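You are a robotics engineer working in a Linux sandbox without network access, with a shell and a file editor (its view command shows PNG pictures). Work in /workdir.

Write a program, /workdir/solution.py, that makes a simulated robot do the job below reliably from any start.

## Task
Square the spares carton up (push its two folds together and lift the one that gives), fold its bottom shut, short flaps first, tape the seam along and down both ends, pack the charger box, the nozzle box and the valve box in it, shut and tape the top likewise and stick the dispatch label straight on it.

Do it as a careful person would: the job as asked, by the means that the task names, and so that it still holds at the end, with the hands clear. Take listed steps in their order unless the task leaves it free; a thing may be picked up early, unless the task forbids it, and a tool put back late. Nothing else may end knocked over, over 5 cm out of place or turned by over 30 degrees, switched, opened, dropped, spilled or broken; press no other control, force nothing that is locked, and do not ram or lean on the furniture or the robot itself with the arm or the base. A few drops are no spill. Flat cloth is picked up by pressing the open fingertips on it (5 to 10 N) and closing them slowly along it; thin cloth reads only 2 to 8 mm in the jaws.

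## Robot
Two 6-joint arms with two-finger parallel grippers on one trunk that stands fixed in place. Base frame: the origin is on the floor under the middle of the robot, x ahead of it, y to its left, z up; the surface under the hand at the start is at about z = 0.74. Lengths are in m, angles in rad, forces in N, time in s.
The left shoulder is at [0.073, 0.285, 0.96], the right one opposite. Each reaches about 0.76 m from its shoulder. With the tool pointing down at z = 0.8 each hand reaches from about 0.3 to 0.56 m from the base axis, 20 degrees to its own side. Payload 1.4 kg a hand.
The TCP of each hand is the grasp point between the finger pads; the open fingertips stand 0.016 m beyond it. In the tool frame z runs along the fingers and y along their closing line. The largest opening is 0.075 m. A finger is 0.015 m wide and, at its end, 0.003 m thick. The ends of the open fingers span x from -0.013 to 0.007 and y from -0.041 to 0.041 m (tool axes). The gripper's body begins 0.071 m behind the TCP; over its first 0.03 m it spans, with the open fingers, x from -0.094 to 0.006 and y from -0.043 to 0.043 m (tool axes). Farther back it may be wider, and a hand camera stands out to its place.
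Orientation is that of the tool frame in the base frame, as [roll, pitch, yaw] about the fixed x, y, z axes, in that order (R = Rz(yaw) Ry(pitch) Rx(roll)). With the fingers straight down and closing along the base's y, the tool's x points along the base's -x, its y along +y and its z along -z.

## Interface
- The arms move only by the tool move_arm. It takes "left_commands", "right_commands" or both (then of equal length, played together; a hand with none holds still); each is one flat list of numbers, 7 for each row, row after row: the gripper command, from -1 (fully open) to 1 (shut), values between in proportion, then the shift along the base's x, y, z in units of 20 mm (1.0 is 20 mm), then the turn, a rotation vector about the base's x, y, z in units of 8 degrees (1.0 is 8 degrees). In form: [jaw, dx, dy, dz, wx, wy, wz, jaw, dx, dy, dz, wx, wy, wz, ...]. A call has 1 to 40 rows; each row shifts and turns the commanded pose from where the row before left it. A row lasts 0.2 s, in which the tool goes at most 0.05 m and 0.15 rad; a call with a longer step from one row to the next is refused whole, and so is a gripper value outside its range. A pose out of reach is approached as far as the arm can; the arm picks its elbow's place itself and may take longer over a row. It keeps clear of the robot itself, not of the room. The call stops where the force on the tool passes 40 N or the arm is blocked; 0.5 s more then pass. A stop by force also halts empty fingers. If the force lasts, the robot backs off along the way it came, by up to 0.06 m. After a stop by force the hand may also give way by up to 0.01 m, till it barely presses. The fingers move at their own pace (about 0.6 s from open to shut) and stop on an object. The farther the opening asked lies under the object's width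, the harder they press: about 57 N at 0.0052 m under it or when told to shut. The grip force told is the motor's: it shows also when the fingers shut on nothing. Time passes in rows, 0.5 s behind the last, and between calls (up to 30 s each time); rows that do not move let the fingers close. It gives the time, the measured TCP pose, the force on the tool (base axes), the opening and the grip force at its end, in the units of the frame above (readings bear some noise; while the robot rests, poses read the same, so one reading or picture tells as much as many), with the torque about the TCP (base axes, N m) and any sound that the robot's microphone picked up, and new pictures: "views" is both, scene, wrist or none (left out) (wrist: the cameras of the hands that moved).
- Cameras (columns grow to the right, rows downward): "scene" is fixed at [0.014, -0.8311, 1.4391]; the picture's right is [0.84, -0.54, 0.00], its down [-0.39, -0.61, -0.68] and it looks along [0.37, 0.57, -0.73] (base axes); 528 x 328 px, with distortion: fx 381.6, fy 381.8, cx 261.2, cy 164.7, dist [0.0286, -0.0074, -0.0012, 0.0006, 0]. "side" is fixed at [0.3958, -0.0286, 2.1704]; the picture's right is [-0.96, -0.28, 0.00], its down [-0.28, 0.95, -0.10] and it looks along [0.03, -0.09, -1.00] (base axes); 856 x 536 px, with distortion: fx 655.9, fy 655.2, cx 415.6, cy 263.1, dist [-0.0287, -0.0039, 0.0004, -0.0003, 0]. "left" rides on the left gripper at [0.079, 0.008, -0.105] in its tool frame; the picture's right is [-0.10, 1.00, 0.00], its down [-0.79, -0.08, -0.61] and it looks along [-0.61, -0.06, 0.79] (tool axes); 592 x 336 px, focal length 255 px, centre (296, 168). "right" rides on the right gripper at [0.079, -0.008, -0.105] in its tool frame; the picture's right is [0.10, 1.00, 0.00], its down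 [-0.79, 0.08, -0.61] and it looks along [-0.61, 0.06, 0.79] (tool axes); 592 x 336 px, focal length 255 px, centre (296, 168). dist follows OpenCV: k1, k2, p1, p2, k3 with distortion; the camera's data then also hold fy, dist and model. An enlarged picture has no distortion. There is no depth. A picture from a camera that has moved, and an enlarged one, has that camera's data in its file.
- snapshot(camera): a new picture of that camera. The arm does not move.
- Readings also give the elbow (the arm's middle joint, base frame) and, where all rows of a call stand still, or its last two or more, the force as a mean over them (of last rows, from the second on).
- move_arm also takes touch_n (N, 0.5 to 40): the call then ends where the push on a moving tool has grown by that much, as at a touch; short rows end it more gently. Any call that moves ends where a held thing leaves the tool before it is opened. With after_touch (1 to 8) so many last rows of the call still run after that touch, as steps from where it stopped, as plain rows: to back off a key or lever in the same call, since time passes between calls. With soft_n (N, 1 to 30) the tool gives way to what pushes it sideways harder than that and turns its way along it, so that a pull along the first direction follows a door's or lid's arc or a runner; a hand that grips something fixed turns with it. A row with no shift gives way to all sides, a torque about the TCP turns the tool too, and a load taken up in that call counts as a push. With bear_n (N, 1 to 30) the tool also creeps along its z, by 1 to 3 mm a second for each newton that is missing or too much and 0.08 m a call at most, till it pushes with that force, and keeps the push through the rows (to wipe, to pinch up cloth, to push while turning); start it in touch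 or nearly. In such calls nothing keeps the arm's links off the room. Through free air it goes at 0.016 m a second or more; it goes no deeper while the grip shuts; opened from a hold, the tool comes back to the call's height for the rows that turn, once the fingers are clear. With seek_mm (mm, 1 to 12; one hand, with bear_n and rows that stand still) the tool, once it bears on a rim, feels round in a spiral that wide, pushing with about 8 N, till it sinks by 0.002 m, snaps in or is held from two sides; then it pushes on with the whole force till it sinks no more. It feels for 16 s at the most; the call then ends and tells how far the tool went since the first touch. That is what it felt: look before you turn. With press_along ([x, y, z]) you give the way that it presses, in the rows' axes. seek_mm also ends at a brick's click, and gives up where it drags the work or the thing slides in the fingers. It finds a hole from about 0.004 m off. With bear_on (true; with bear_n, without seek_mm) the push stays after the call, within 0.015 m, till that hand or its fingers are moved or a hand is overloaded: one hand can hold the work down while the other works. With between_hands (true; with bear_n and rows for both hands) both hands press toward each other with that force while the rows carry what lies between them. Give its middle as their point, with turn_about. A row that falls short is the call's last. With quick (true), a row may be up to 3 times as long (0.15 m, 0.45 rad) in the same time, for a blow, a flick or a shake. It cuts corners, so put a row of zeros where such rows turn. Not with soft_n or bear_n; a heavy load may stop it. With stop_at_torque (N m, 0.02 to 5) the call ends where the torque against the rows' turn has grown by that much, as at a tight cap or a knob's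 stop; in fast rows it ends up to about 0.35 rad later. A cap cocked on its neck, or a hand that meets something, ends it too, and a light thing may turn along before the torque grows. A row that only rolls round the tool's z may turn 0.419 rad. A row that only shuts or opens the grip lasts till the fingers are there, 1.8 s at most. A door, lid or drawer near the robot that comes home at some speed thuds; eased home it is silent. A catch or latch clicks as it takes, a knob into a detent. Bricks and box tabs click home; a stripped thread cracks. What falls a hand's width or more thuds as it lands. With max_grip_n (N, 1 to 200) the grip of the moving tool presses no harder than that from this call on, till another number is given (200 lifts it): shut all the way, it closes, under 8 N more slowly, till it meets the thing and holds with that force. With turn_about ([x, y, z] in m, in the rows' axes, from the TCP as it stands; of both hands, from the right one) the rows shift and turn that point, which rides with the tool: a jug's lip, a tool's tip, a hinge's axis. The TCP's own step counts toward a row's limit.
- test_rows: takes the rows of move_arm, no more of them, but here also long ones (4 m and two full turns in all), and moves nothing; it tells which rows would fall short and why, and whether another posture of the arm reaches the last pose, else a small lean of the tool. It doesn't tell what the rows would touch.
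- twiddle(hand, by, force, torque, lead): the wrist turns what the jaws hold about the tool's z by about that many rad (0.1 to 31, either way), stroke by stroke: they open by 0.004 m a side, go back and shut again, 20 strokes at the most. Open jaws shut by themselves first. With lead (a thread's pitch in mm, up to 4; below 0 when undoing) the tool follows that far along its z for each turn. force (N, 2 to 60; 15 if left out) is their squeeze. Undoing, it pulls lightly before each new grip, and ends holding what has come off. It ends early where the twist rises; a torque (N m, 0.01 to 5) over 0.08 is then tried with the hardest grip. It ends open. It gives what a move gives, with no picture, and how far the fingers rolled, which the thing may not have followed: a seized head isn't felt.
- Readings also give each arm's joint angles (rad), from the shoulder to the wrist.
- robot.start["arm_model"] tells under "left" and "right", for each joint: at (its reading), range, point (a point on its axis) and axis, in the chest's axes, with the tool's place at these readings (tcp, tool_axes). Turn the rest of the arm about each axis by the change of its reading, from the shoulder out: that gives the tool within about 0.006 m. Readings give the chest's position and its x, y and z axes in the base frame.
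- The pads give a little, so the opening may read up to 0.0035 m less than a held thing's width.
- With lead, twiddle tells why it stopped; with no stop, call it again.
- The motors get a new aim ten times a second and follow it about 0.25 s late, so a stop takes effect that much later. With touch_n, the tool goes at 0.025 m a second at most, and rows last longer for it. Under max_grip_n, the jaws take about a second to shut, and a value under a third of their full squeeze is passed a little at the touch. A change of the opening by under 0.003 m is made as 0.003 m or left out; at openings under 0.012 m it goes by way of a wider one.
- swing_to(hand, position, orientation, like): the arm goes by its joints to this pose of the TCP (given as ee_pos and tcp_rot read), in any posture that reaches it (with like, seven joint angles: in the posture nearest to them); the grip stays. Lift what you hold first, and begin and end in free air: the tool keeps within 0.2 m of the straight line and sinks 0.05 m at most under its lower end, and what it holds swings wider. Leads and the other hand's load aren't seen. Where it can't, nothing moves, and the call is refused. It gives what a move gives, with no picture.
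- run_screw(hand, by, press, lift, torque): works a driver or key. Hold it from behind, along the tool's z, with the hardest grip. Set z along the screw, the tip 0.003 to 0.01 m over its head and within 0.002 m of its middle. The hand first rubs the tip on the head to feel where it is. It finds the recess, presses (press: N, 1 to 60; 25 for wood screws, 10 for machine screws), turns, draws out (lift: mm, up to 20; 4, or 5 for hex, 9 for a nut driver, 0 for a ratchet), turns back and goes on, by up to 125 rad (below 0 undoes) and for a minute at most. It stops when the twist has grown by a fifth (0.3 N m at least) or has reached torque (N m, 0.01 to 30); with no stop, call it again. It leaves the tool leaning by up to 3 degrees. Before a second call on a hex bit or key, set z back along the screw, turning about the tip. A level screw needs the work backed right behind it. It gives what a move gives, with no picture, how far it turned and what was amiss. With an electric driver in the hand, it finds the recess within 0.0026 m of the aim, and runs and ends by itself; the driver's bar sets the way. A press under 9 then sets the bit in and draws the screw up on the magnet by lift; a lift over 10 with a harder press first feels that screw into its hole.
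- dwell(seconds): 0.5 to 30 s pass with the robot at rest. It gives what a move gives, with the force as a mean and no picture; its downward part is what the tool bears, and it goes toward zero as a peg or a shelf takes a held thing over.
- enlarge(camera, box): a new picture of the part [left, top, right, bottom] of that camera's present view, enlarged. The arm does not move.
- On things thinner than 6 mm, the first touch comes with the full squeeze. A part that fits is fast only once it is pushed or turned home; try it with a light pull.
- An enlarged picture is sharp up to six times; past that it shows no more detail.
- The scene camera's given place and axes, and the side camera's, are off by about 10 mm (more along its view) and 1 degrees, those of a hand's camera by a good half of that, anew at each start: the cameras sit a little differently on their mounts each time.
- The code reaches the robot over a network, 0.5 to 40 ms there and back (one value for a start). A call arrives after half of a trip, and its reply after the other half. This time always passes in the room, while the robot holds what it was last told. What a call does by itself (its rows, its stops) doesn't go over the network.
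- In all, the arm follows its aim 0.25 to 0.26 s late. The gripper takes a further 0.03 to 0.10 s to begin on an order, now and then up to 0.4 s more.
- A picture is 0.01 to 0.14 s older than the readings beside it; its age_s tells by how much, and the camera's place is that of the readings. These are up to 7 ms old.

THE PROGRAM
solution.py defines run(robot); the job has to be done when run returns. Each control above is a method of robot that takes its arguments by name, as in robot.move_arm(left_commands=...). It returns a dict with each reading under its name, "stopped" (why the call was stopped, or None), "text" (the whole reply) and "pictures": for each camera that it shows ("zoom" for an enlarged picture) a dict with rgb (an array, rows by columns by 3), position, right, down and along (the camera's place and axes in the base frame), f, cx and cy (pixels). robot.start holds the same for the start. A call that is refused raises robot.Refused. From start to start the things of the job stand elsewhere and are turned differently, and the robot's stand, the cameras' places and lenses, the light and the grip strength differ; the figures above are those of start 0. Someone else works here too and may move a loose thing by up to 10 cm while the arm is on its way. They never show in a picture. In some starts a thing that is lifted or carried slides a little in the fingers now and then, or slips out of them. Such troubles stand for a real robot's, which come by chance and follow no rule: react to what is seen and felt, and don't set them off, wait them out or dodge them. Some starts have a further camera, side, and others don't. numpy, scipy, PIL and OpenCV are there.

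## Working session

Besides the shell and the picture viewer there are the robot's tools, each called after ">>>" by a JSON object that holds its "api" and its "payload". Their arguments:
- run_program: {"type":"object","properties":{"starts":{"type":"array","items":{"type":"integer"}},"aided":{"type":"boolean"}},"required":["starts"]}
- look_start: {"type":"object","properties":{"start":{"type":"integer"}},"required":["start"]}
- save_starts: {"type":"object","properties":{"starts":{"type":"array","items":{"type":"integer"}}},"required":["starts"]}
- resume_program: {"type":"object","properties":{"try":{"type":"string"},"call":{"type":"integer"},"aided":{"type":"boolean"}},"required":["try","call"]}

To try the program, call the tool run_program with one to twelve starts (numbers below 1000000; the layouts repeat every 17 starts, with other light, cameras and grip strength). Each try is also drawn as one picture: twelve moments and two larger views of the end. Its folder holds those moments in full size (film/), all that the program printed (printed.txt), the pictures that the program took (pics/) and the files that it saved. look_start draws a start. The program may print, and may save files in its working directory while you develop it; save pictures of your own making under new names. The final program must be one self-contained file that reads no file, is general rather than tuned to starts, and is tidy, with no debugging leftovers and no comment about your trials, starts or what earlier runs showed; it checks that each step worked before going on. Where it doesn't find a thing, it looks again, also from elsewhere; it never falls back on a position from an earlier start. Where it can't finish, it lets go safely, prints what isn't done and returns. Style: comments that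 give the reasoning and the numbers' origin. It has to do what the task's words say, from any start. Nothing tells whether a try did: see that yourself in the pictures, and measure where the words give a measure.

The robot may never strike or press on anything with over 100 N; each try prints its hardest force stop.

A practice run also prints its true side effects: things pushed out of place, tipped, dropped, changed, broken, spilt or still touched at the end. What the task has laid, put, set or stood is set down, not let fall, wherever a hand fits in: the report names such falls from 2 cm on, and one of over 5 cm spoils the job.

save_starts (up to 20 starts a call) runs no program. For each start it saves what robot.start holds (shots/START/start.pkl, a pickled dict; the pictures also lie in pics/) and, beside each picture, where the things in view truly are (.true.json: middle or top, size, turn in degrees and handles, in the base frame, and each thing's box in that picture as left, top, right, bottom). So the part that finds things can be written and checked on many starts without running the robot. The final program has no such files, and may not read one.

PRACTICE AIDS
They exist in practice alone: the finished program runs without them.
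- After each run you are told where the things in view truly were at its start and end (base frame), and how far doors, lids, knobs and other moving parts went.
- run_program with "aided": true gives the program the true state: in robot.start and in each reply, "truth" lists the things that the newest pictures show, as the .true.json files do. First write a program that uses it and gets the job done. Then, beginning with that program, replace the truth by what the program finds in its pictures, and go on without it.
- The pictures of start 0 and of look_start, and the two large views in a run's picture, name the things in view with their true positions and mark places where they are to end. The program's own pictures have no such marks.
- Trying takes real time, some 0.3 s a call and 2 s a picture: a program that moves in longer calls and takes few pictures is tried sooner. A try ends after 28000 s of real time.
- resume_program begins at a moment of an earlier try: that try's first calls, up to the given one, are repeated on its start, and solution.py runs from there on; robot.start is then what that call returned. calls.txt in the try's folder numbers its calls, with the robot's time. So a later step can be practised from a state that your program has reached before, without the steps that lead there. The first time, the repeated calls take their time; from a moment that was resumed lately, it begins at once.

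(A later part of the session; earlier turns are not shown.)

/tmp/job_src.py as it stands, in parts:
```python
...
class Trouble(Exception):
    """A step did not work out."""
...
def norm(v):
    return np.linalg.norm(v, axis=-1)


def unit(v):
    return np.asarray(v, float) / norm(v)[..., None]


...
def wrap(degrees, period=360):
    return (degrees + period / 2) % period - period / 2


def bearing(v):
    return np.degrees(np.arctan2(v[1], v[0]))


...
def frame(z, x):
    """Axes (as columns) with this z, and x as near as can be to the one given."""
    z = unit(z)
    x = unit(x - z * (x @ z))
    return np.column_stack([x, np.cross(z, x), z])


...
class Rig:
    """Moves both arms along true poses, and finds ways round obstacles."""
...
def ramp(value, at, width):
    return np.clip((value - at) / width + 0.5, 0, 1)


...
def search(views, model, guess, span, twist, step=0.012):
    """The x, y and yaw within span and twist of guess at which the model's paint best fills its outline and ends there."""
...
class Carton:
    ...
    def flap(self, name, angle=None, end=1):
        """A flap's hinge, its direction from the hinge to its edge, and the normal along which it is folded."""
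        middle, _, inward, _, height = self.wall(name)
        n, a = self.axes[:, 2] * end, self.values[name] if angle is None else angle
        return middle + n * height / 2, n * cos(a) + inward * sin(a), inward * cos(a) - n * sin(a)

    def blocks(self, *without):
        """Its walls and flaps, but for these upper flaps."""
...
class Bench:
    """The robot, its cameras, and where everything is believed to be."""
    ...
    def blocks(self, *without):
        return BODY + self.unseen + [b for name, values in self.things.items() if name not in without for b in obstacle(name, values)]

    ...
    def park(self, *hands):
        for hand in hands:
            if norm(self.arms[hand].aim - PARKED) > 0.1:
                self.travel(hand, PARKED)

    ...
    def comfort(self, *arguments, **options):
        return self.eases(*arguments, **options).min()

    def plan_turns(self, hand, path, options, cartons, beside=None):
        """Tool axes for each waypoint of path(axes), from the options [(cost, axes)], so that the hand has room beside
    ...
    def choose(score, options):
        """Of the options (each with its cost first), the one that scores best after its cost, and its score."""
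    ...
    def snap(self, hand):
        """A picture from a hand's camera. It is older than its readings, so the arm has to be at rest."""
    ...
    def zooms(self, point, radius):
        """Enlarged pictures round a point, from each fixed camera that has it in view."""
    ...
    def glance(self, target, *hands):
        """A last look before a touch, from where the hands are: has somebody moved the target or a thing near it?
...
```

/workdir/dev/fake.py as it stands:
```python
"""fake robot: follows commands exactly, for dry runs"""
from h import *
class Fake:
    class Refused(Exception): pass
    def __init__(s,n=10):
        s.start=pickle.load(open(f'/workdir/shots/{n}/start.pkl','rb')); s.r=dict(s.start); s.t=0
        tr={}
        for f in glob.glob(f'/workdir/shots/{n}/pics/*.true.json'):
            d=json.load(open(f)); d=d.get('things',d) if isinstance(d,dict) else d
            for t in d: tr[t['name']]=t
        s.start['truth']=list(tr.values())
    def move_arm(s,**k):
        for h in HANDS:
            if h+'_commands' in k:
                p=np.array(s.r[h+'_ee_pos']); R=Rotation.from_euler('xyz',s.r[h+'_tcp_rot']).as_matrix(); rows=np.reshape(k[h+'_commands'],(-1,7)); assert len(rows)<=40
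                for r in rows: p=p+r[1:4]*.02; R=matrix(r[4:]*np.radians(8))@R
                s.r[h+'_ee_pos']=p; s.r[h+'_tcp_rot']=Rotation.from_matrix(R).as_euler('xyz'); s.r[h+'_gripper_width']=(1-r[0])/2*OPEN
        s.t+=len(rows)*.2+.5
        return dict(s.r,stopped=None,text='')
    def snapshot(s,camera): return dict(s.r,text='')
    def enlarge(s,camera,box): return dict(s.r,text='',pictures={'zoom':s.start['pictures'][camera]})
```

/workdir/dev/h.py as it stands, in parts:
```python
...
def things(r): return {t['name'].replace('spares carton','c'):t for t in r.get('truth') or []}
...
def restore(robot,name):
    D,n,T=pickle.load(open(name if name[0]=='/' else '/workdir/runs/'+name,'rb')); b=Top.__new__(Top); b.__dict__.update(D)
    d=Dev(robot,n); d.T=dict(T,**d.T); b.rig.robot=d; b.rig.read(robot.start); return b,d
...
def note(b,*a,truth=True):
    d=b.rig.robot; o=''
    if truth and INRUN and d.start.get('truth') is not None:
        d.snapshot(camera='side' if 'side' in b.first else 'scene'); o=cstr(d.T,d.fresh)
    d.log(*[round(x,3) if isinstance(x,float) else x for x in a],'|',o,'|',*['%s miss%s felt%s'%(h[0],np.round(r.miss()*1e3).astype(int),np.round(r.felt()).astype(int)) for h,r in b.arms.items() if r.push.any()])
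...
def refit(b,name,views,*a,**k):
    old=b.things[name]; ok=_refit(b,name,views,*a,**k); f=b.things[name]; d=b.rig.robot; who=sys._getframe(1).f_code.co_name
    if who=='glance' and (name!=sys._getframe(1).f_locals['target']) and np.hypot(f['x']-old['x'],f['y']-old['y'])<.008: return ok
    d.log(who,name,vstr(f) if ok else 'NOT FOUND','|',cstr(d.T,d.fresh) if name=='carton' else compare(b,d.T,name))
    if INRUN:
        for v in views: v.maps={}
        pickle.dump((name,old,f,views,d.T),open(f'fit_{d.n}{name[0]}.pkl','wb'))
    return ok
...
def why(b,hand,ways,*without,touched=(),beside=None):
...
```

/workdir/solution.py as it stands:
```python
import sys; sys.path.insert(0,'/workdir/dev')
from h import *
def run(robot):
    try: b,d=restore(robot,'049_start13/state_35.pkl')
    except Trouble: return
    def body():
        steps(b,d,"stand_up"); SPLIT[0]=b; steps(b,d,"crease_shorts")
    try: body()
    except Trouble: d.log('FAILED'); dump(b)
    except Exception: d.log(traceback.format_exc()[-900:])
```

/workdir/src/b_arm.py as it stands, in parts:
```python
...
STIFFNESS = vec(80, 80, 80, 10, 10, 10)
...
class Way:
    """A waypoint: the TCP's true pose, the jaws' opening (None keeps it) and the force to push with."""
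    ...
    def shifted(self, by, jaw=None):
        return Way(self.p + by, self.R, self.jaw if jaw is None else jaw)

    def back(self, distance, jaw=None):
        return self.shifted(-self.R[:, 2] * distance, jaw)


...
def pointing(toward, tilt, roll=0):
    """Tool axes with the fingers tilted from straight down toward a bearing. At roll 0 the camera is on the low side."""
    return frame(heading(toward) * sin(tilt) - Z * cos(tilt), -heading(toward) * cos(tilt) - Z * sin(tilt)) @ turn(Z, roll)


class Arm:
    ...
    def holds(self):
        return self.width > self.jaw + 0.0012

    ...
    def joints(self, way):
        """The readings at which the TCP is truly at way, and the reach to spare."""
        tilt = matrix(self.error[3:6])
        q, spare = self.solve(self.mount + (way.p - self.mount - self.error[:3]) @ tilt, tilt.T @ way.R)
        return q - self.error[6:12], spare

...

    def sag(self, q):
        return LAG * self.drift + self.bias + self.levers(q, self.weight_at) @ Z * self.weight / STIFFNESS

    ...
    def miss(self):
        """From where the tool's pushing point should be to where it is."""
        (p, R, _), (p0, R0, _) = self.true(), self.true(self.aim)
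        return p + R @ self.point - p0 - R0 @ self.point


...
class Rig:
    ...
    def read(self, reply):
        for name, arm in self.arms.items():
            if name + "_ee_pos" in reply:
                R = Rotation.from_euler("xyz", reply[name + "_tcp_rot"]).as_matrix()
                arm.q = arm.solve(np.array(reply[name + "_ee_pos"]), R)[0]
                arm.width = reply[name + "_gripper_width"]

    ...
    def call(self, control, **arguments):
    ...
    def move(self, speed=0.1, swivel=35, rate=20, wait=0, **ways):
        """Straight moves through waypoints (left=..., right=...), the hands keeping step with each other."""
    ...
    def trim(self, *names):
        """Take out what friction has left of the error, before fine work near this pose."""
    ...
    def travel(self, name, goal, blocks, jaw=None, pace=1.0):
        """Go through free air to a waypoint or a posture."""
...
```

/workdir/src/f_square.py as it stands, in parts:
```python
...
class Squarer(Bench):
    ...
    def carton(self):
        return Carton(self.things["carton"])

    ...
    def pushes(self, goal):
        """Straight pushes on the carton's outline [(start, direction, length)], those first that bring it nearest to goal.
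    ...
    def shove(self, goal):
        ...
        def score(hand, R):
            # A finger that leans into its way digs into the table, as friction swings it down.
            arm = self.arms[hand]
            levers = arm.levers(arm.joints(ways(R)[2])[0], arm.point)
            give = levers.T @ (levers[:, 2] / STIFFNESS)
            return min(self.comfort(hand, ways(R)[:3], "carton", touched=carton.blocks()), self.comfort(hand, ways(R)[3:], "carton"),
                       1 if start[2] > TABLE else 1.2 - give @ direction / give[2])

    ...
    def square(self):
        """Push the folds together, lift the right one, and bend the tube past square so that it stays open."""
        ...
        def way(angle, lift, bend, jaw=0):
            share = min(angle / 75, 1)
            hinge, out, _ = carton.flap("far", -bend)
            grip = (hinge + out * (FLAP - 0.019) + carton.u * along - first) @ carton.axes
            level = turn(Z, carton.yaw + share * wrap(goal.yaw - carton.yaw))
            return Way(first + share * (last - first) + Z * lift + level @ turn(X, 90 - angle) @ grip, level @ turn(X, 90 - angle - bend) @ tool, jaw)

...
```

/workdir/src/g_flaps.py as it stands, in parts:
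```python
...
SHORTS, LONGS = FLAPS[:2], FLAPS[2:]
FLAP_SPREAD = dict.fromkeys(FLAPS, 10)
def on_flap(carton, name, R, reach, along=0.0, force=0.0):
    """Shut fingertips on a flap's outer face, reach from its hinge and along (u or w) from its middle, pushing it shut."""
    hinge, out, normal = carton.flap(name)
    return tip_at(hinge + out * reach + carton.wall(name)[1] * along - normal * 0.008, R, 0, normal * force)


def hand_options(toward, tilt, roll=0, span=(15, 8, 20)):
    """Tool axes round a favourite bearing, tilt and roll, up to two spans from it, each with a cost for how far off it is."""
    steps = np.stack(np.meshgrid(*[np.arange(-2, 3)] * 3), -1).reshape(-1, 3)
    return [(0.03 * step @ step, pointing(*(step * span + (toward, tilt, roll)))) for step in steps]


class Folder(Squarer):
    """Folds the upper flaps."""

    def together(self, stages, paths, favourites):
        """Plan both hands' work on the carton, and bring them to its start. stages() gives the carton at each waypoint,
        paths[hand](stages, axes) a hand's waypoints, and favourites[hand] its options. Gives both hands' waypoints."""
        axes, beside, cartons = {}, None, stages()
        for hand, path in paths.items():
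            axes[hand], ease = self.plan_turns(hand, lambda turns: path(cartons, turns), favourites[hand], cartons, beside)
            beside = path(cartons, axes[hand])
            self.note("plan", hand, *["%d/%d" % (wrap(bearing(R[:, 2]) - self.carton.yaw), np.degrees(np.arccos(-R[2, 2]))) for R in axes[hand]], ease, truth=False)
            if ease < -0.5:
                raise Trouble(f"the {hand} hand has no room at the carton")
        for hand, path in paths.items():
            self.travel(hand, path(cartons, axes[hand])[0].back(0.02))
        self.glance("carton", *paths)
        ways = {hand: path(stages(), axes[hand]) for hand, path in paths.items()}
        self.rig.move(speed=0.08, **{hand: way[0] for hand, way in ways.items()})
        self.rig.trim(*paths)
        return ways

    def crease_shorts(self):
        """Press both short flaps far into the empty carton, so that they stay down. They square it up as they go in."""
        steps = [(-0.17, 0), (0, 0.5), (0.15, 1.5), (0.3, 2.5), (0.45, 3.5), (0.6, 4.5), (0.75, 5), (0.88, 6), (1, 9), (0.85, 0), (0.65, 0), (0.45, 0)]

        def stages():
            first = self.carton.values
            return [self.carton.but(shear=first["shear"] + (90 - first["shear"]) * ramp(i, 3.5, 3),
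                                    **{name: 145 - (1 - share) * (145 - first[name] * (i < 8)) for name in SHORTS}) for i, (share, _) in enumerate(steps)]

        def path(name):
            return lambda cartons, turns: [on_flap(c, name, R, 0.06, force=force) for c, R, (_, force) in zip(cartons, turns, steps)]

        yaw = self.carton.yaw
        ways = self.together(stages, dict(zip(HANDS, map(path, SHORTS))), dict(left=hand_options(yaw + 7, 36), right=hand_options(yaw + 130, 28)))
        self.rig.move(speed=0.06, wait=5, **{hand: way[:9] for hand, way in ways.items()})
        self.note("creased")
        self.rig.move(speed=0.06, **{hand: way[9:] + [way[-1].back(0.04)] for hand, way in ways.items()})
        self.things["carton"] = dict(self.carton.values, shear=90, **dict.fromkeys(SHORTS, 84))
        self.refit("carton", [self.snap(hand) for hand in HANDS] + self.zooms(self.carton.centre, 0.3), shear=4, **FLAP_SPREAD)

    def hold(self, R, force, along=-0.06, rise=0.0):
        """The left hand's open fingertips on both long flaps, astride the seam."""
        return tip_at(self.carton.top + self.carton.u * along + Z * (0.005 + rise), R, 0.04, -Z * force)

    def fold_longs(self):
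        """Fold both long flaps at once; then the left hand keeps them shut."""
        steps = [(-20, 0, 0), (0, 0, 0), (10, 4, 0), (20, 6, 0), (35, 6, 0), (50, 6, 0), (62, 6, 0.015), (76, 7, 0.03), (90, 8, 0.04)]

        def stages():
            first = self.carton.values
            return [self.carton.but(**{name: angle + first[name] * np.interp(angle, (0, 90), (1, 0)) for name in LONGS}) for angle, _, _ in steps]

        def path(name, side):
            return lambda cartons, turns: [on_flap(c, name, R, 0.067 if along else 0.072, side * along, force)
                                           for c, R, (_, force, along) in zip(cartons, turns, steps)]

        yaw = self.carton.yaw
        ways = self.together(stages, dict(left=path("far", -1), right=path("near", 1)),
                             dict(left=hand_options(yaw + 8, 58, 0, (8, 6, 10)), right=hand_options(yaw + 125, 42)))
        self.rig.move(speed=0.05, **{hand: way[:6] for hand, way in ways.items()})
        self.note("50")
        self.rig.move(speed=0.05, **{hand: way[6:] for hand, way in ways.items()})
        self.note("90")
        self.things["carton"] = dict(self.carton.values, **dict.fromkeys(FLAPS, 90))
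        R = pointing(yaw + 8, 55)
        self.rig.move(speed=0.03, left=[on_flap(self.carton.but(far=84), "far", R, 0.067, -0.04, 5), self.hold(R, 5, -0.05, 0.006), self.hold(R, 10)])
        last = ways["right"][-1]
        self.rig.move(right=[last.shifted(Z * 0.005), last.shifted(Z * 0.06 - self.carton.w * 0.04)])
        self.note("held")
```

```bash
cd /workdir; dev/L . 40 200
```

```text
== 050_start13
[36 52s] plan [-0.04 58.   38.  ] 0.687 [ 0.4   -0.2    0.877] | sh 86 t 1.3,-0,-,0 wall(0.414,-0.177,0.742) yaw -76 tilt 0 |
[41 63s] glance carton x 0.410 y -0.183 yaw -76 shear 86 (0.79 239) | sh 86 t 1.3,-0,0,0
[44 67s] grip 0.003 | sh 82 b 0,-0,0,-30 t 1.2,0,4.6,0 |
[46 72s] up 0.003 | sh 83 b 0,-0,0,-14 t 1.2,-,1.3,0 wall(0.283,-0.237,0.906) yaw -62 tilt 79 |
[55 86s] see_carton carton left end -0 right end 1 near 0 far -6 x 0.384 y -0.192 yaw -64 shear 77 (0.74 379) | sh 77 b 0,-0,0,-8.9 t 1.2,0,-0,- wall(0.305,-0.212,0.876) yaw -63 tilt 90
[55 86s] DONE stand_up
[55 86s] cpu 3
[55 86s] plan left 7/36 7/36 7/36 7/36 7/36 7/36 7/36 7/36 7/27 7/27 7/27 7/27 0.67 |  |
[55 86s] plan right 130/27 130/27 130/27 130/27 130/27 130/27 130/27 130/27 130/27 130/27 130/27 130/27 0.538 |  |
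[61 97s] glance carton left end -0 right end 1 near 0 far -6 x 0.384 y -0.192 yaw -63 shear 77 (0.73 379) | sh 77 b 0,-0,0,-8.9 t 1.2,0,-0,- wall(0.305,-0.212,0.876) yaw -63 tilt 90
[65 100s]   . 0 | sh 77 b 0,-0,0,-8.9 t 1.2,0,-0,- wall(0.305,-0.212,0.876) yaw -63 tilt 90 |
[67 102s]   . 1 | sh 77 b 2.0,1.8,0,-8.9 t 1.2,0,-,1 wall(0.305,-0.212,0.876) yaw -63 tilt 90 | l miss[ 0 -1  2] felt[0 0 0] r miss[ 0 -1 -6] felt[-1  0  2]
[69 102s]   . 2 | sh 71 b 10,12,-1,-8.9 t 1.2,0,-,1 wall(0.296,-0.219,0.876) yaw -55 tilt 90 | l miss[-3  9 -5] felt[ 1 -3 -1] r miss[ 5 -3 -6] felt[-2  1  2]
[71 104s]   . 3 | sh 49 b 8.3,14,-3.9,-8.9 t 1.1,0,-,-0 wall(0.273,-0.214,0.876) yaw -39 tilt 90 | l miss[-7 10 -4] felt[ 2 -3 -2] r miss[ 5 -3 -1] felt[-2  2 -1]
[73 104s]   . 4 | sh 36 b 6.8,15,-4.2,-16 t 1.1,0,-,-1.0 wall(0.270,-0.193,0.876) yaw -34 tilt 90 | l miss[-5  7  2] felt[ 2 -3 -5] r miss[-1 -4 -6] felt[-1  2 -1]
[75 106s]   . 5 | sh 28 b 6.5,16,-4.7,-23 t 1.1,0,-,-1.7 wall(0.270,-0.174,0.876) yaw -33 tilt 90 | l miss[-7  8  9] felt[ 3 -4 -9] r miss[-5 -5 -9] felt[-1  1 -1]
[77 106s]   . 6 | sh 28 b 7.5,22,-5.6,-27 t 1.1,0,-,-1.6 wall(0.270,-0.174,0.876) yaw -33 tilt 90 | l miss[-7  6 25] felt[  4  -5 -13] r miss[-1 -6 -2] felt[ 1  0 -4]
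[79 107s]   . 7 | sh 28 b 7.7,26,-5.8,-31 t 1.1,0,-,-1.6 wall(0.270,-0.174,0.876) yaw -33 tilt 90 | l miss[-3 -2 40] felt[  4  -4 -16] r miss[  8 -11   2] felt[ 1 -1 -6]
[81 114s]   . 8 | sh 28 b 12,12,-10,-29 t 1.1,-0,-,1.8 wall(0.273,-0.170,0.876) yaw -33 tilt 90 | l miss[ 1 -6 48] felt[  1   0 -19] r miss[ 17 -35  -9] felt[-1 -1  0]
[82 114s] creased | sh 28 b 12,12,-10,-29 t 1.1,-0,-,1.8 wall(0.273,-0.170,0.876) yaw -33 tilt 90 | l miss[ 1 -6 48] felt[  1   0 -19] r miss[ 17 -35  -9] felt[-1 -1  0]
[84 115s]   . 0 | sh 24 b 13,19,-12,-28 t -,-0,-1,1 wall(0.274,-0.158,0.876) yaw -33 tilt 90 |
[86 116s]   . 1 | sh 23 b 13,13,-11,-28 t -,-0,-1,0 wall(0.278,-0.163,0.877) yaw -32 tilt 89 |
[88 117s]   . 2 | sh 32 b 10,10,-7.3,-30 t 1.1,-0,-0,- wall(0.277,-0.173,0.879) yaw -31 tilt 84 |
[90 118s]   . 3 | sh 48 b 7.3,10,-3.3,-31 t 1.1,-,-0,0 wall(0.270,-0.193,0.896) yaw -33 tilt 79 |
[94 118s] crease_shorts carton NOT FOUND | sh 48 b 7.2,10,-3.1,-31 t 1.1,-,-0,0 wall(0.269,-0.191,0.895) yaw -33 tilt 79
[94 118s] DONE crease_shorts
[94 118s] cpu 6
```

```bash
cd /workdir; python - <<'E'
s=open('src/b_arm.py').read()
s=s.replace('''    def sag(self, q):''','''    def give(self, q):
        """How far the pushing point gives way for each newton (3 x 3)."""
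        levers = self.levers(q, self.point)
        return levers.T @ (levers / STIFFNESS[:, None])

    def sag(self, q):''')
open('src/b_arm.py','w').write(s)
s=open('src/f_square.py').read()
s=s.replace('''            levers = arm.levers(arm.joints(ways(R)[2])[0], arm.point)
            give = levers.T @ (levers[:, 2] / STIFFNESS)
''','''            give = arm.give(arm.joints(ways(R)[2])[0])[2]
''')
open('src/f_square.py','w').write(s)
s=open('src/g_flaps.py').read()
a=s.index('class Folder'); b=s.index('    def hold(self')
s=s[:a]+'''class Folder(Squarer):
    """Folds the upper flaps."""

    def plan_hands(self, cartons, paths, favourites):
        """Tool axes for hands that work on the carton together. cartons holds the carton at each waypoint,
        paths[hand](cartons, axes) gives a hand's waypoints, and favourites[hand] are its options."""
        axes, beside = {}, None
        for hand, path in paths.items():
            axes[hand], ease = self.plan_turns(hand, lambda turns: path(cartons, turns), favourites[hand], cartons, beside)
            beside = path(cartons, axes[hand])
            self.note("plan", hand, *dict.fromkeys("%d/%d" % (wrap(bearing(R[:, 2]) - self.carton.yaw), np.degrees(np.arccos(-R[2, 2]))) for R in axes[hand]), ease, truth=False)
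            if ease < -0.5:
                raise Trouble(f"the {hand} hand has no room at the carton")
        return axes

    def press(self, ways, brace=None):
        """Take hands through waypoints that push. Creases differ in stiffness, and a fingertip that ran ahead of its flap
        would slide toward the hinge; so each push is corrected by how far the finger stays behind, before it goes on.
        The hand named as brace holds against the pushes."""
        extra = dict.fromkeys(ways, 0.0)
        for stage in zip(*ways.values()):
            for _ in range(3):
                goals = {hand: Way(way.p, way.R, way.jaw, unit(way.push) * max(norm(way.push) + extra[hand], 0.5)) for hand, way in zip(ways, stage)}
                if brace:
                    here = self.arms[brace].here()
                    goals[brace] = Way(here.p, here.R, None, -sum(way.push for way in goals.values()) * vec(1, 1, 0))
                self.rig.move(speed=0.06, **goals)
                lags = []
                for hand in ways:
                    arm, along = self.arms[hand], unit(goals[hand].push)
                    lags.append(-arm.miss() @ along)
                    extra[hand] = np.clip(extra[hand] + 0.7 * lags[-1] / (along @ arm.give(arm.q) @ along), -3, 6)
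                if max(lags) < 0.007:
                    break
            self.note(" .")
            if max(lags) > 0.025:
                raise Trouble("a flap is stuck")

    @staticmethod
    def pinch(carton, name, along, slant, facing, jaw=0.045):
        """Open fingers round a long flap's edge, slanted along it."""
        hinge, out, _ = carton.flap(name)
        return Way(hinge + out * (FLAP - 0.014) + carton.u * along, frame(carton.u * sin(slant) - out * cos(slant), carton.u * facing), jaw)

    def crease(self, hand, depth=148, hold=3):
        """Press the short flap on this hand's side far into the carton, so that it stays down. The other hand holds a long flap.

        Pushed from both ends, the tube would shear flat. Held by a long wall and pushed beside it, the tube is
        turned toward square; and once the flap is half in, it keeps the tube square."""
        other, name, side = HANDS[hand == "left"], SHORTS[hand == "right"], self.arms[hand].side
        held = LONGS[(self.carton.shear < 90) == (hand == "left")]
        angles = [-14, 0, 8, 18, 30, 43, 56, 70, 85, 100, 115, 128, 139, depth, 125, 100, 70]

        def stages():
            first, wall = self.carton, self.carton.wall(held)[0]
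            cartons = [first.but(shear=first.shear + (90 - first.shear) * ramp(i, 3, 4), **{name: a + first.values[name] * (1 - a / depth) * (i < 13)})
                       for i, a in enumerate(angles)]
            return [c.but(**dict(zip("xy", c.centre + wall - c.wall(held)[0]))) for c in cartons]

        def path(cartons, turns):
            beside = (0.055 - 0.002 * abs(90 - self.carton.shear)) * (1 if held == "far" else -1)
            return [on_flap(c, name, R, np.interp(a, (40, 100), (0.07, 0.06)), beside * np.interp(a, (25, 85), (1, 0)) * (i < 13),
                            np.interp(a, (0, 15, 150), (1, 3, 6)) * (0 < i < 14)) for i, (c, R, a) in enumerate(zip(cartons, turns, angles))]

        yaw = self.carton.yaw
        turns = self.plan_hands(stages(), {hand: path}, dict(left=hand_options(yaw + 7, 36), right=hand_options(yaw + 130, 28)))[hand]
        ways = path(stages(), turns)
        grip, ease = self.choose(lambda *grip: self.comfort(other, [self.pinch(self.carton, held, *grip)] * len(ways), "carton", touched=self.carton.blocks(), beside=ways),
                                 [(abs(slant) / 200, -side * along, side * slant, facing) for along in (0.06, 0.09) for slant in range(-20, 61, 20) for facing in (1, -1)])
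        self.note("pinch", held, grip, ease, truth=False)
        self.park(hand)
        self.travel(other, self.pinch(self.carton, held, *grip).back(0.05))
        self.travel(hand, ways[0].back(0.02))
        self.glance("carton", *HANDS)
        ways = path(stages(), turns)
        self.rig.move(speed=0.06, **{hand: ways[0], other: self.pinch(self.carton, held, *grip)})
        self.rig.trim(*HANDS)
        self.rig.grip(other, 0)
        if not self.arms[other].holds():
            raise Trouble("the long flap was missed")
        self.press({hand: ways[1:14]}, other)
        self.rig.call("dwell", seconds=hold)
        self.note("creased")
        self.rig.move(speed=0.06, **{hand: ways[14:] + [ways[-1].back(0.04)], other: self.arms[other].here()})
        self.rig.grip(other, 0.045)
        self.rig.move(**{other: self.arms[other].here().back(0.05)})
        self.things["carton"] = dict(stages()[-1].values, **{name: 88})
        self.refit("carton", [self.snap(hand) for hand in HANDS] + self.zooms(self.carton.centre, 0.3), shear=4, **FLAP_SPREAD)

'''+s[b:]
a=s.index('    def fold_longs')
s=s[:a]+'''    def fold_longs(self):
        """Fold both long flaps at once; then the left hand keeps them shut."""
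        angles = [-20, 0, 8, 17, 28, 40, 52, 64, 77, 90]

        def stages():
            first = self.carton.values
            return [self.carton.but(**{name: angle + first[name] * np.interp(angle, (0, 90), (1, 0)) for name in LONGS}) for angle in angles]

        def path(name, side):
            return lambda cartons, turns: [on_flap(c, name, R, np.interp(a, (40, 80), (0.074, 0.068)), side * np.interp(a, (50, 90), (0, 0.04)),
                                                   np.interp(a, (-1, 0, 15, 90), (0, 1, 4, 6))) for c, R, a in zip(cartons, turns, angles)]

        yaw = self.carton.yaw
        paths = dict(left=path("far", -1), right=path("near", 1))
        axes = self.plan_hands(stages(), paths, dict(left=hand_options(yaw + 8, 58, 0, (8, 6, 10)), right=hand_options(yaw + 125, 42)))
        self.park("right")
        for hand in HANDS:
            self.travel(hand, paths[hand](stages(), axes[hand])[0].back(0.02))
        self.glance("carton", *HANDS)
        ways = {hand: paths[hand](stages(), axes[hand]) for hand in HANDS}
        self.rig.move(speed=0.08, **{hand: way[0] for hand, way in ways.items()})
        self.rig.trim(*HANDS)
        self.press({hand: way[1:] for hand, way in ways.items()})
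        self.things["carton"] = dict(self.carton.values, **dict.fromkeys(FLAPS, 90))
        R = pointing(yaw + 8, 55)
        self.rig.move(speed=0.03, left=[on_flap(self.carton.but(far=84), "far", R, 0.067, -0.04, 5), self.hold(R, 5, -0.05, 0.006), self.hold(R, 10)])
        last = ways["right"][-1]
        self.rig.move(right=[last.shifted(Z * 0.005), last.shifted(Z * 0.06 - self.carton.w * 0.04)])
        self.note("held")
'''
open('src/g_flaps.py','w').write(s)
E
dev/R 050_start13/state_55 'steps(b,d,lambda:b.crease("left"),lambda:b.crease("right"),"fold_longs")'
```

```text
(no output)
```

>>> {"api": "resume_program", "payload": {"try": "050_start13", "call": 55, "aided": true}}

```text
start 13: the program ran to its end; ended at 87 s after 0 calls; force stops 0; side effects: none; picture: runs/051_start13/film.png
truly, at the start (base frame, m): spares carton middle [0.416, -0.183, 0.742], turned -78.0 degrees; charger box middle [0.542, 0.272, 0.76], turned 33.0 degrees; spares carton inside top [0.373, -0.193, 0.828], turned -78.0 degrees; nozzle box middle [0.34, 0.076, 0.756], turned -5.0 degrees; valve box middle [0.349, 0.194, 0.758], turned 171.0 degrees; dispatch label middle [0.598, 0.122, 0.815], turned -84.0 degrees; spares carton left bottom flap middle [0.321, -0.168, 0.749], turned to 0.0 degrees (shut 90.0, open 0.0); spares carton front bottom flap middle [0.325, -0.203, 0.742], turned to 0.0 degrees (shut 90.0, open 0.0); spares carton left wall middle [0.409, -0.149, 0.749], turned to 2.0 degrees (shut 90.0, open 0.0); spares carton left top flap middle [0.497, -0.13, 0.749], turned to 0.0 degrees (shut 90.0, open 0.0); spares carton back bottom flap middle [0.36, -0.369, 0.752], turned to 0.0 degrees (shut 90.0, open 0.0); spares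 carton front top flap middle [0.508, -0.164, 0.742], turned to 0.0 degrees (shut 90.0, open 0.0); spares carton back wall middle [0.452, -0.349, 0.752], turned to 178.0 degrees (shut 90.0, open 0.0); spares carton right bottom flap middle [0.371, -0.403, 0.745], turned to -0.0 degrees (shut 90.0, open 0.0); spares carton right wall middle [0.459, -0.384, 0.745], turned to 2.0 degrees (shut 90.0, open 0.0); spares carton back top flap middle [0.543, -0.33, 0.752], turned to 0.0 degrees (shut 90.0, open 0.0)
truly, at the end (base frame, m): spares carton middle [0.305, -0.212, 0.876], turned -63.0 degrees; charger box middle [0.542, 0.272, 0.76], turned 33.0 degrees; spares carton inside top [0.382, -0.173, 0.921], turned -63.0 degrees; nozzle box middle [0.34, 0.076, 0.756], turned -5.0 degrees; valve box middle [0.349, 0.194, 0.758], turned 171.0 degrees; dispatch label middle [0.598, 0.122, 0.815], turned -84.0 degrees; spares carton front bottom flap middle [0.305, -0.212, 0.97], turned to 0.1 degrees (shut 90.0, open 0.0); spares carton left bottom flap middle [0.335, -0.082, 0.966], turned to 0.0 degrees (shut 90.0, open 0.0); spares carton right bottom flap middle [0.443, -0.3, 0.966], turned to -0.0 degrees (shut 90.0, open 0.0); spares carton left wall middle [0.335, -0.082, 0.876], turned to 77.0 degrees (shut 90.0, open 0.0); spares carton back bottom flap middle [0.479, -0.167, 0.97], turned to -8.9 degrees (shut 90.0, open 0.0); spares carton front top flap middle [0.304, -0.212, 0.783], turned to -0.1 degrees (shut 90.0, open 0.0); spares carton right wall middle [0.443, -0.3, 0.876], turned to 77.0 degrees (shut 90.0, open 0.0); spares carton back wall middle [0.473, -0.17, 0.876], turned to 103.0 degrees (shut 90.0, open 0.0); spares carton left top flap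 middle [0.335, -0.083, 0.787], turned to 1.2 degrees (shut 90.0, open 0.0); spares carton right top flap middle [0.443, -0.3, 0.787], turned to 0.3 degrees (shut 90.0, open 0.0)
truly, parts that move: spares carton left bottom flap turns from 90 (shut) to 0 (open) degrees: 0 at the start, 0 to 0 on the way, 0 at the end; spares carton front bottom flap turns from 90 (shut) to 0 (open) degrees: 0 at the start, 0 to 0.2 on the way, 0.1 at the end; spares carton left wall turns from 90 (shut) to 0 (open) degrees: 2 at the start, 2 to 86 on the way, 77 at the end; spares carton left top flap turns from 90 (shut) to 0 (open) degrees: 0 at the start, 0 to 1.3 on the way, 1.2 at the end; spares carton back bottom flap turns from 90 (shut) to 0 (open) degrees: 0 at the start, -29.6 to 0 on the way, -8.9 at the end; spares carton front top flap turns from 90 (shut) to 0 (open) degrees: 0 at the start, -0.1 to 4.6 on the way, -0.1 at the end; spares carton back wall turns from 90 (shut) to 0 (open) degrees: 178 at the start, 94 to 178 on the way, 103 at the end; spares carton right bottom flap turns from 90 (shut) to 0 (open) degrees: -0 at the start, -0 to -0 on the way, -0 at the end
```

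```bash
cd /workdir; sed -i 's/s\/ \[bt\] (-?0?,){3}-?0?( |\$)\/ \/g; s/s\/ t ((-?[0-4](\\.[0-9])?|-),){3}(-?[0-4](\\.[0-9])?|-)( |$)\/ \/; s\/ tilt 90\/\/; s/' dev/L; cat dev/L | tail -1; dev/L . 70 200
```

```text
for d in /workdir/runs/${r}_*; do echo "== ${d##*/}"; tail -n ${2:-60} $d/log.txt | sed -E 's/ t ((-?[0-4](\.[0-9])?|-),){3}(-?[0-4](\.[0-9])?|-)( |$)/ /; s/ tilt 90//; s/ [bt] (-?0?,){3}-?0?( |$)/ /g' | cut -c1-${3:-220}; done
== 051_start13
[55 87s] Traceback (most recent call last):
  File "/workdir/dev/h.py", line 85, in steps
    getattr(b,n)() if isinstance(n,str) else n(); dump(b); d.log('DONE',n if isinstance(n,str) else '')
                                             ~^^
  File "solution.py", line 7, in <lambda>
    steps(b,d,lambda:b.crease("left"),lambda:b.crease("right"),"fold_longs")
                     ~~~~~~~~^^^^^^^^
  File "/workdir/runs/051_start13/job_src.txt", line 1518, in crease
    held = LONGS[(self.carton.shear < 90) == (hand == "left")]
           ~~~~~^^^^^^^^^^^^^^^^^^^^^^^^^^^^^^^^^^^^^^^^^^^^^^
TypeError: tuple indices must be integers or slices, not numpy.bool

[55 87s] cpu 0
```

```bash
cd /workdir; sed -i 's/held = LONGS\[(self.carton.shear < 90) == (hand == "left")\]/held = "far" if (self.carton.shear < 90) == (hand == "left") else "near"/' src/g_flaps.py
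cat > dev/dry.py <<'E'
"""dry run of solution.py: the arms follow their aims, the cameras confirm what is believed"""
import sys; sys.path.insert(0,'/workdir/dev')
from fake import *
import h,re
src=open('/workdir/solution.py').read(); n=int(re.search(r'start(\d+)',src).group(1)) if 'restore' in src else int(sys.argv[1])
def read(r,reply):
    for a in r.arms.values():
        if a.aim is not None: a.q=a.aim; a.width=max(a.jaw,0.003)
if 'restore' in src: Rig.read=read
Bench.refit=lambda *a,**k:True; Bench.snap=lambda *a:None; Bench.zooms=lambda *a:[]; h.dump=lambda *a,**k:None
Fake.dwell=lambda s,**k:dict(s.r,text='',stopped=None)
exec(open('/workdir/dev/stubs.py').read())
g={}; exec(src,g); g['dump']=h.dump; f=Fake(n); g['run'](f); print('sim',round(f.t))
E
touch dev/stubs.py; python dev/dry.py | grep -v '^\[[0-9]* [0-9]*s\]  \. '
```

```text
[55 0s] plan left 7/36 7/27 0.503 |  |
[55 0s] pinch far [0.09, 20, 1] -3.438 |  |
[56 0s] trouble: the right arm cannot reach its goal ['crease:1539', 'travel:907', 'travel:464']
[56 0s] FAILED
[56 0s] cpu 1
sim 4
```

```bash
cd /workdir; cat > /tmp/t.py <<'E'
import sys; sys.path.insert(0,'/workdir/dev')
from fake import *
f=Fake(13); b,d=restore(f,'050_start13/state_55.pkl'); c=b.carton
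for held in LONGS:
  for al in(.06,.0):
    for sl in(-60,-40,-20,0,20,40):
        print(held,al,sl,[why(b,'right',[b.pinch(c,held,al,sl,fa)],'carton',touched=c.blocks()) for fa in(1,-1)])
E
python /tmp/t.py
```

```text
near 0.06 -60 ['J6 -0.52 self 9', 'J4 -0.34 touch -13']
near 0.06 -40 ['J4 -0.24 touch 19', 'J4 -0.15 touch -5']
near 0.06 -20 ['J4 -0.02 touch 22', 'J4 0.01 touch -1']
near 0.06 0 ['J4 0.13 touch 22', 'J4 0.14 touch 19']
near 0.06 20 ['J4 0.22 touch 18', 'J4 0.22 touch 22']
near 0.06 40 ['J4 0.24 touch -15', 'J4 0.23 touch -10']
near 0.0 -60 ['J4 -0.37 touch -7', 'J4 -0.20 touch -26']
near 0.0 -40 ['J4 -0.12 touch 0', 'J4 -0.03 touch -15']
near 0.0 -20 ['J4 0.05 touch 22', 'J4 0.07 touch 18']
near 0.0 0 ['J4 0.13 touch 22', 'J4 0.13 touch 22']
near 0.0 20 ['J4 0.14 touch 16', 'J4 0.13 touch 22']
near 0.0 40 ['J4 0.09 touch -15', 'J4 0.04 touch 0']
far 0.06 -60 ['J4 -0.92 reach -0.062 self -23', 'J4 -0.83 reach -0.055 touch -28']
far 0.06 -40 ['J4 -0.68 reach -0.047 touch -10', 'J4 -0.64 reach -0.049 touch -17']
far 0.06 -20 ['J4 -0.54 reach -0.028 touch -3', 'J4 -0.51 reach -0.040 touch -12']
far 0.06 0 ['J4 -0.45 reach -0.007 self 13', 'J4 -0.42 reach -0.027 touch -2']
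far 0.06 20 ['J4 -0.15 reach 0.015 touch 18', 'J4 -0.37 reach -0.010 touch 12']
far 0.06 40 ['J4 0.02 touch -15', 'J4 -0.15 reach 0.009 touch -10']
far 0.0 -60 ['J4 -0.86 reach -0.034 self -17', 'J4 -0.79 reach -0.022 touch -38']
far 0.0 -40 ['J4 -0.64 reach -0.025 touch -12', 'J4 -0.60 reach -0.020 touch -15']
far 0.0 -20 ['J4 -0.52 reach -0.014 touch 8', 'J4 -0.50 reach -0.017 touch 3']
far 0.0 0 ['J4 -0.46 reach -0.002 self 13', 'J4 -0.44 reach -0.012 touch 10']
far 0.0 20 ['J4 -0.22 reach 0.012 touch 18', 'J4 -0.42 reach -0.004 self 15']
far 0.0 40 ['J4 -0.14 reach 0.025 touch -15', 'J4 -0.31 reach 0.005 touch 0']
```

```bash
cd /workdir; python - <<'E'
s=open('src/g_flaps.py').read()
s=s.replace('''held = "far" if (self.carton.shear < 90) == (hand == "left") else "near"''','''held = "far" if hand == "right" and self.carton.shear > 92 else "near"''')
s=s.replace('''[(abs(slant) / 200, -side * along, side * slant, facing) for along in (0.06, 0.09) for slant in range(-20, 61, 20) for facing in (1, -1)])''',
'''[(0, -side * along, side * slant, facing) for along in (0.06, 0.09) for slant in range(-20, 61, 10) for facing in (1, -1)])''')
open('src/g_flaps.py','w').write(s)
E
dev/R 050_start13/state_55 'steps(b,d,lambda:b.crease("right"),lambda:b.crease("left"),"fold_longs")';  python dev/dry.py | grep -v '^\[[0-9]* [0-9]*s\]  \. '
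```

```text
[55 0s] plan right 130/27 145/27 0.504 |  |
[55 0s] pinch near [-0.06, 40, -1] 1.0 |  |
[75 0s] creased |  | l miss[0 0 0] felt[-2  5  0] r miss[0 0 0] felt[ 2 -5 -3]
[78 0s] DONE 
[78 0s] plan left 7/36 7/27 0.503 |  |
[78 0s] pinch near [0.09, 10, -1] 0.515 |  |
[98 0s] creased |  | l miss[0 0 0] felt[-2  5 -3] r miss[0 0 0] felt[ 2 -5  0]
[101 0s] DONE 
[101 0s] plan left 8/52 8/58 0.818 |  |
[101 0s] plan right 125/42 0.82 |  |
[117 0s] held |  | l miss[0 0 0] felt[  0   0 -10]
[117 0s] DONE fold_longs
[117 0s] cpu 4
sim 87
```

>>> {"api": "resume_program", "payload": {"try": "050_start13", "call": 55, "aided": true}}

```text
start 13: the program ran to its end; ended at 121 s after 40 calls; force stops 0; side effects: spares carton right bottom is still touched; spares carton front bottom is still touched; picture: runs/052_start13/film.png
truly, at the start (base frame, m): spares carton middle [0.416, -0.183, 0.742], turned -78.0 degrees; charger box middle [0.542, 0.272, 0.76], turned 33.0 degrees; spares carton inside top [0.373, -0.193, 0.828], turned -78.0 degrees; nozzle box middle [0.34, 0.076, 0.756], turned -5.0 degrees; valve box middle [0.349, 0.194, 0.758], turned 171.0 degrees; dispatch label middle [0.598, 0.122, 0.815], turned -84.0 degrees; spares carton left bottom flap middle [0.321, -0.168, 0.749], turned to 0.0 degrees (shut 90.0, open 0.0); spares carton front bottom flap middle [0.325, -0.203, 0.742], turned to 0.0 degrees (shut 90.0, open 0.0); spares carton left wall middle [0.409, -0.149, 0.749], turned to 2.0 degrees (shut 90.0, open 0.0); spares carton left top flap middle [0.497, -0.13, 0.749], turned to 0.0 degrees (shut 90.0, open 0.0); spares carton back bottom flap middle [0.36, -0.369, 0.752], turned to 0.0 degrees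 (shut 90.0, open 0.0); spares carton front top flap middle [0.508, -0.164, 0.742], turned to 0.0 degrees (shut 90.0, open 0.0); spares carton back wall middle [0.452, -0.349, 0.752], turned to 178.0 degrees (shut 90.0, open 0.0); spares carton right bottom flap middle [0.371, -0.403, 0.745], turned to -0.0 degrees (shut 90.0, open 0.0); spares carton right wall middle [0.459, -0.384, 0.745], turned to 2.0 degrees (shut 90.0, open 0.0); spares carton back top flap middle [0.543, -0.33, 0.752], turned to 0.0 degrees (shut 90.0, open 0.0)
truly, at the end (base frame, m): spares carton middle [0.324, -0.204, 0.875], turned -61.0 degrees; charger box middle [0.542, 0.272, 0.76], turned 33.0 degrees; spares carton inside top [0.4, -0.162, 0.919], turned -61.0 degrees; nozzle box middle [0.34, 0.076, 0.756], turned -5.0 degrees; valve box middle [0.349, 0.194, 0.758], turned 171.0 degrees; dispatch label middle [0.598, 0.122, 0.815], turned -84.0 degrees; spares carton right bottom flap middle [0.45, -0.242, 0.933], turned to 75.4 degrees (shut 90.0, open 0.0); spares carton front bottom flap middle [0.324, -0.204, 0.969], turned to -0.8 degrees (shut 90.0, open 0.0); spares carton right wall middle [0.464, -0.281, 0.875], turned to 81.1 degrees (shut 90.0, open 0.0); spares carton left bottom flap middle [0.348, -0.067, 0.965], turned to 0.0 degrees (shut 90.0, open 0.0); spares carton back bottom flap middle [0.507, -0.134, 0.963], turned to -30.5 degrees (shut 90.0, open 0.0); spares carton back wall middle [0.487, -0.145, 0.875], turned to 98.9 degrees (shut 90.0, open 0.0); spares carton left wall middle [0.348, -0.067, 0.875], turned to 81.1 degrees (shut 90.0, open 0.0); spares carton right top flap middle [0.463, -0.281, 0.785], turned to 0.3 degrees (shut 90.0, open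 0.0); spares carton front top flap middle [0.316, -0.208, 0.782], turned to -11.6 degrees (shut 90.0, open 0.0); spares carton back top flap middle [0.479, -0.149, 0.782], turned to 12.4 degrees (shut 90.0, open 0.0)
truly, parts that move: spares carton left bottom flap turns from 90 (shut) to 0 (open) degrees: 0 at the start, 0 to 0 on the way, 0 at the end; spares carton front bottom flap turns from 90 (shut) to 0 (open) degrees: 0 at the start, -0.8 to 1.4 on the way, -0.8 at the end; spares carton left wall turns from 90 (shut) to 0 (open) degrees: 2 at the start, 2 to 82.9 on the way, 81.1 at the end; spares carton left top flap turns from 90 (shut) to 0 (open) degrees: 0 at the start, 0 to 1.2 on the way, 1.2 at the end; spares carton back bottom flap turns from 90 (shut) to 0 (open) degrees: 0 at the start, -30.5 to 0 on the way, -30.5 at the end; spares carton front top flap turns from 90 (shut) to 0 (open) degrees: 0 at the start, -11.6 to 0 on the way, -11.6 at the end; spares carton back wall turns from 90 (shut) to 0 (open) degrees: 178 at the start, 97.1 to 178 on the way, 98.9 at the end; spares carton right bottom flap turns from 90 (shut) to 0 (open) degrees: -0 at the start, -0 to 75.4 on the way, 75.4 at the end
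```

```bash
cd /workdir; dev/L . 70 170 | sed -E 's/wall\(([-0-9.]+),([-0-9.]+),0.87.\)/\1,\2/; s/miss//g; s/felt//g; s/  +/ /g'
```

```text
== 052_start13
[55 87s] plan right 130/27 145/27 0.504 | |
[55 87s] pinch near [-0.06, 40, -1] 1.0 | |
[62 100s] glance carton left end -0 right end 1 near 0 far -6 x 0.384 y -0.192 yaw -64 shear 77 (0.72 334) | sh 77 b 0,-0,0,-8.9 0.305,-0.212 yaw -63
[67 105s] . | sh 77 b 0,1,1.0,-8.9 0.304,-0.212 yaw -63 | l [ 2 -6 5] [ 0 -1 0] r [-2 -1 -3] [0 1 1]
[69 106s] . | sh 78 b 0,8.7,1.0,-8.9 0.306,-0.214 yaw -63 | l [ 3 -7 6] [ 0 -1 0] r [ 0 -1 -2] [-1 2 1]
[71 107s] . | sh 83 b 0,14,1.1,-8.9 0.306,-0.214 yaw -63 | l [ 3 -7 6] [ 1 -2 0] r [ 0 -3 -1] [-1 3 -1]
[73 108s] . | sh 83 b 0,28,1.3,-8.9 0.306,-0.214 yaw -63 | l [ 4 -7 6] [ 1 -2 0] r [-1 -4 -2] [-1 4 -1]
[75 109s] . | sh 83 b 0,44,1.3,-8.9 0.306,-0.214 yaw -63 | l [ 4 -7 6] [ 1 -2 0] r [-4 -4 -6] [-1 3 -1]
[77 110s] . | sh 82 b 0,55,1.4,-8.9 0.307,-0.214 yaw -62 | l [ 4 -7 6] [ 1 -1 0] r [-8 -5 -6] [ 0 3 -2]
[79 111s] . | sh 82 b 0,63,1.4,-12 0.309,-0.213 yaw -62 | l [ 5 -7 5] [0 0 0] r [-10 -8 -1] [ 1 3 -5]
[83 114s] . | sh 81 b 0,70,1.0,-20 0.313,-0.210 yaw -61 | l [ 7 -5 5] [-1 0 0] r [-9 -8 6] [ 2 3 -14]
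[87 116s] . | sh 81 b 0,74,1,-28 t -,0,-4.8,5.5 0.315,-0.209 yaw -61 | l [ 8 -4 4] [-2 2 0] r [-8 -8 16] [ 4 2 -20]
[91 118s] . | sh 81 b 0,75,-0,-29 t -,0,-8.6,9 0.320,-0.206 yaw -61 | l [12 -2 4] [-4 4 0] r [-4 -4 26] [ 6 0 -24]
[95 121s] . | sh 81 b 0,75,-1,-30 t -,0,-12,12 0.324,-0.204 yaw -61 | l [14 1 2] [-5 6 0] r [ 0 1 35] [ 9 -2 -26]
[95 121s] trouble: a flap is stuck ['crease:1548', 'press:1504']
[95 121s] FAILED
[95 121s] cpu 2
```

```bash
cd /workdir; python - <<'E'
s=open('src/g_flaps.py').read()
s=s.replace('''        held = "far" if hand == "right" and self.carton.shear > 92 else "near"
''','''        held, beside = "near", 0.05 if hand == "right" else -0.02
''')
s=s.replace('''            beside = (0.055 - 0.002 * abs(90 - self.carton.shear)) * (1 if held == "far" else -1)
''','')
s=s.replace('beside * np.interp(a, (25, 85), (1, 0)) * (i < 13)','beside * np.interp(a, (60, 110), (1, 0)) * (i < 13)')
open('src/g_flaps.py','w').write(s)
E
cat > dev/M <<'E'
#!/bin/bash
/workdir/dev/L ${1:-.} ${2:-70} ${3:-190} | sed -E 's/wall\(([-0-9.]+),([-0-9.]+),0.87.\)/\1,\2/; s/miss//g; s/felt//g; s/ (left|right) end / /g; s/\[ +/[/g; s/  +/ /g; s/^\[([0-9]+) [0-9]+s\] \. \|/./'
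E
chmod +x dev/M; python dev/dry.py | grep -E 'plan|pinch|trou|Err'
```

```text
[55 0s] plan right 115/27 130/27 0.489 |  |
[55 0s] pinch near [-0.06, 40, -1] 1.0 |  |
[78 0s] plan left 7/36 7/27 0.503 |  |
[78 0s] pinch near [0.09, 10, -1] 0.546 |  |
[101 0s] plan left 8/52 8/58 0.818 |  |
[101 0s] plan right 125/42 0.82 |  |
```

>>> {"api": "resume_program", "payload": {"try": "050_start13", "call": 55, "aided": true}}

```text
start 13: the program ran to its end; ended at 151 s after 63 calls; force stops 0; side effects: spares carton front bottom is still touched; picture: runs/053_start13/film.png
truly, at the start (base frame, m): spares carton middle [0.416, -0.183, 0.742], turned -78.0 degrees; charger box middle [0.542, 0.272, 0.76], turned 33.0 degrees; spares carton inside top [0.373, -0.193, 0.828], turned -78.0 degrees; nozzle box middle [0.34, 0.076, 0.756], turned -5.0 degrees; valve box middle [0.349, 0.194, 0.758], turned 171.0 degrees; dispatch label middle [0.598, 0.122, 0.815], turned -84.0 degrees; spares carton left bottom flap middle [0.321, -0.168, 0.749], turned to 0.0 degrees (shut 90.0, open 0.0); spares carton front bottom flap middle [0.325, -0.203, 0.742], turned to 0.0 degrees (shut 90.0, open 0.0); spares carton left wall middle [0.409, -0.149, 0.749], turned to 2.0 degrees (shut 90.0, open 0.0); spares carton left top flap middle [0.497, -0.13, 0.749], turned to 0.0 degrees (shut 90.0, open 0.0); spares carton back bottom flap middle [0.36, -0.369, 0.752], turned to 0.0 degrees (shut 90.0, open 0.0); spares carton front top flap middle [0.508, -0.164, 0.742], turned to 0.0 degrees (shut 90.0, open 0.0); spares carton back wall middle [0.452, -0.349, 0.752], turned to 178.0 degrees (shut 90.0, open 0.0); spares carton right bottom flap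 middle [0.371, -0.403, 0.745], turned to -0.0 degrees (shut 90.0, open 0.0); spares carton right wall middle [0.459, -0.384, 0.745], turned to 2.0 degrees (shut 90.0, open 0.0); spares carton back top flap middle [0.543, -0.33, 0.752], turned to 0.0 degrees (shut 90.0, open 0.0)
truly, at the end (base frame, m): spares carton middle [0.279, -0.158, 0.875], turned -67.0 degrees; charger box middle [0.542, 0.272, 0.76], turned 33.0 degrees; spares carton inside top [0.359, -0.124, 0.919], turned -67.0 degrees; nozzle box middle [0.34, 0.076, 0.756], turned -5.0 degrees; valve box middle [0.349, 0.194, 0.758], turned 171.0 degrees; dispatch label middle [0.598, 0.122, 0.815], turned -84.0 degrees; spares carton left bottom flap middle [0.315, -0.019, 0.965], turned to 0.0 degrees (shut 90.0, open 0.0); spares carton right bottom flap middle [0.407, -0.235, 0.964], turned to 12.1 degrees (shut 90.0, open 0.0); spares carton front bottom flap middle [0.282, -0.156, 0.969], turned to 3.3 degrees (shut 90.0, open 0.0); spares carton left wall middle [0.315, -0.02, 0.875], turned to 84.0 degrees (shut 90.0, open 0.0); spares carton right wall middle [0.41, -0.244, 0.875], turned to 84.0 degrees (shut 90.0, open 0.0); spares carton back bottom flap middle [0.452, -0.103, 0.967], turned to -9.0 degrees (shut 90.0, open 0.0); spares carton left top flap middle [0.315, -0.021, 0.785], turned to 1.4 degrees (shut 90.0, open 0.0); spares carton back wall middle [0.445, -0.106, 0.874], turned to 96.0 degrees (shut 90.0, open 0.0); spares carton right top flap middle [0.409, -0.244, 0.785], turned to 0.3 degrees (shut 90.0, open 0.0); spares carton front top flap middle [0.271, -0.161, 0.782], turned to -11.4 degrees (shut 90.0, open 0.0)
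truly, parts that move: spares carton left bottom flap turns from 90 (shut) to 0 (open) degrees: 0 at the start, 0 to 0 on the way, 0 at the end; spares carton front bottom flap turns from 90 (shut) to 0 (open) degrees: 0 at the start, -2.7 to 3.3 on the way, 3.3 at the end; spares carton left wall turns from 90 (shut) to 0 (open) degrees: 2 at the start, 2 to 100.2 on the way, 84 at the end; spares carton left top flap turns from 90 (shut) to 0 (open) degrees: 0 at the start, 0 to 1.4 on the way, 1.4 at the end; spares carton back bottom flap turns from 90 (shut) to 0 (open) degrees: 0 at the start, -9 to 0 on the way, -9 at the end; spares carton front top flap turns from 90 (shut) to 0 (open) degrees: 0 at the start, -11.4 to 1.4 on the way, -11.4 at the end; spares carton back wall turns from 90 (shut) to 0 (open) degrees: 178 at the start, 79.8 to 178 on the way, 96 at the end; spares carton right bottom flap turns from 90 (shut) to 0 (open) degrees: -0 at the start, -0 to 25.7 on the way, 12.1 at the end
```

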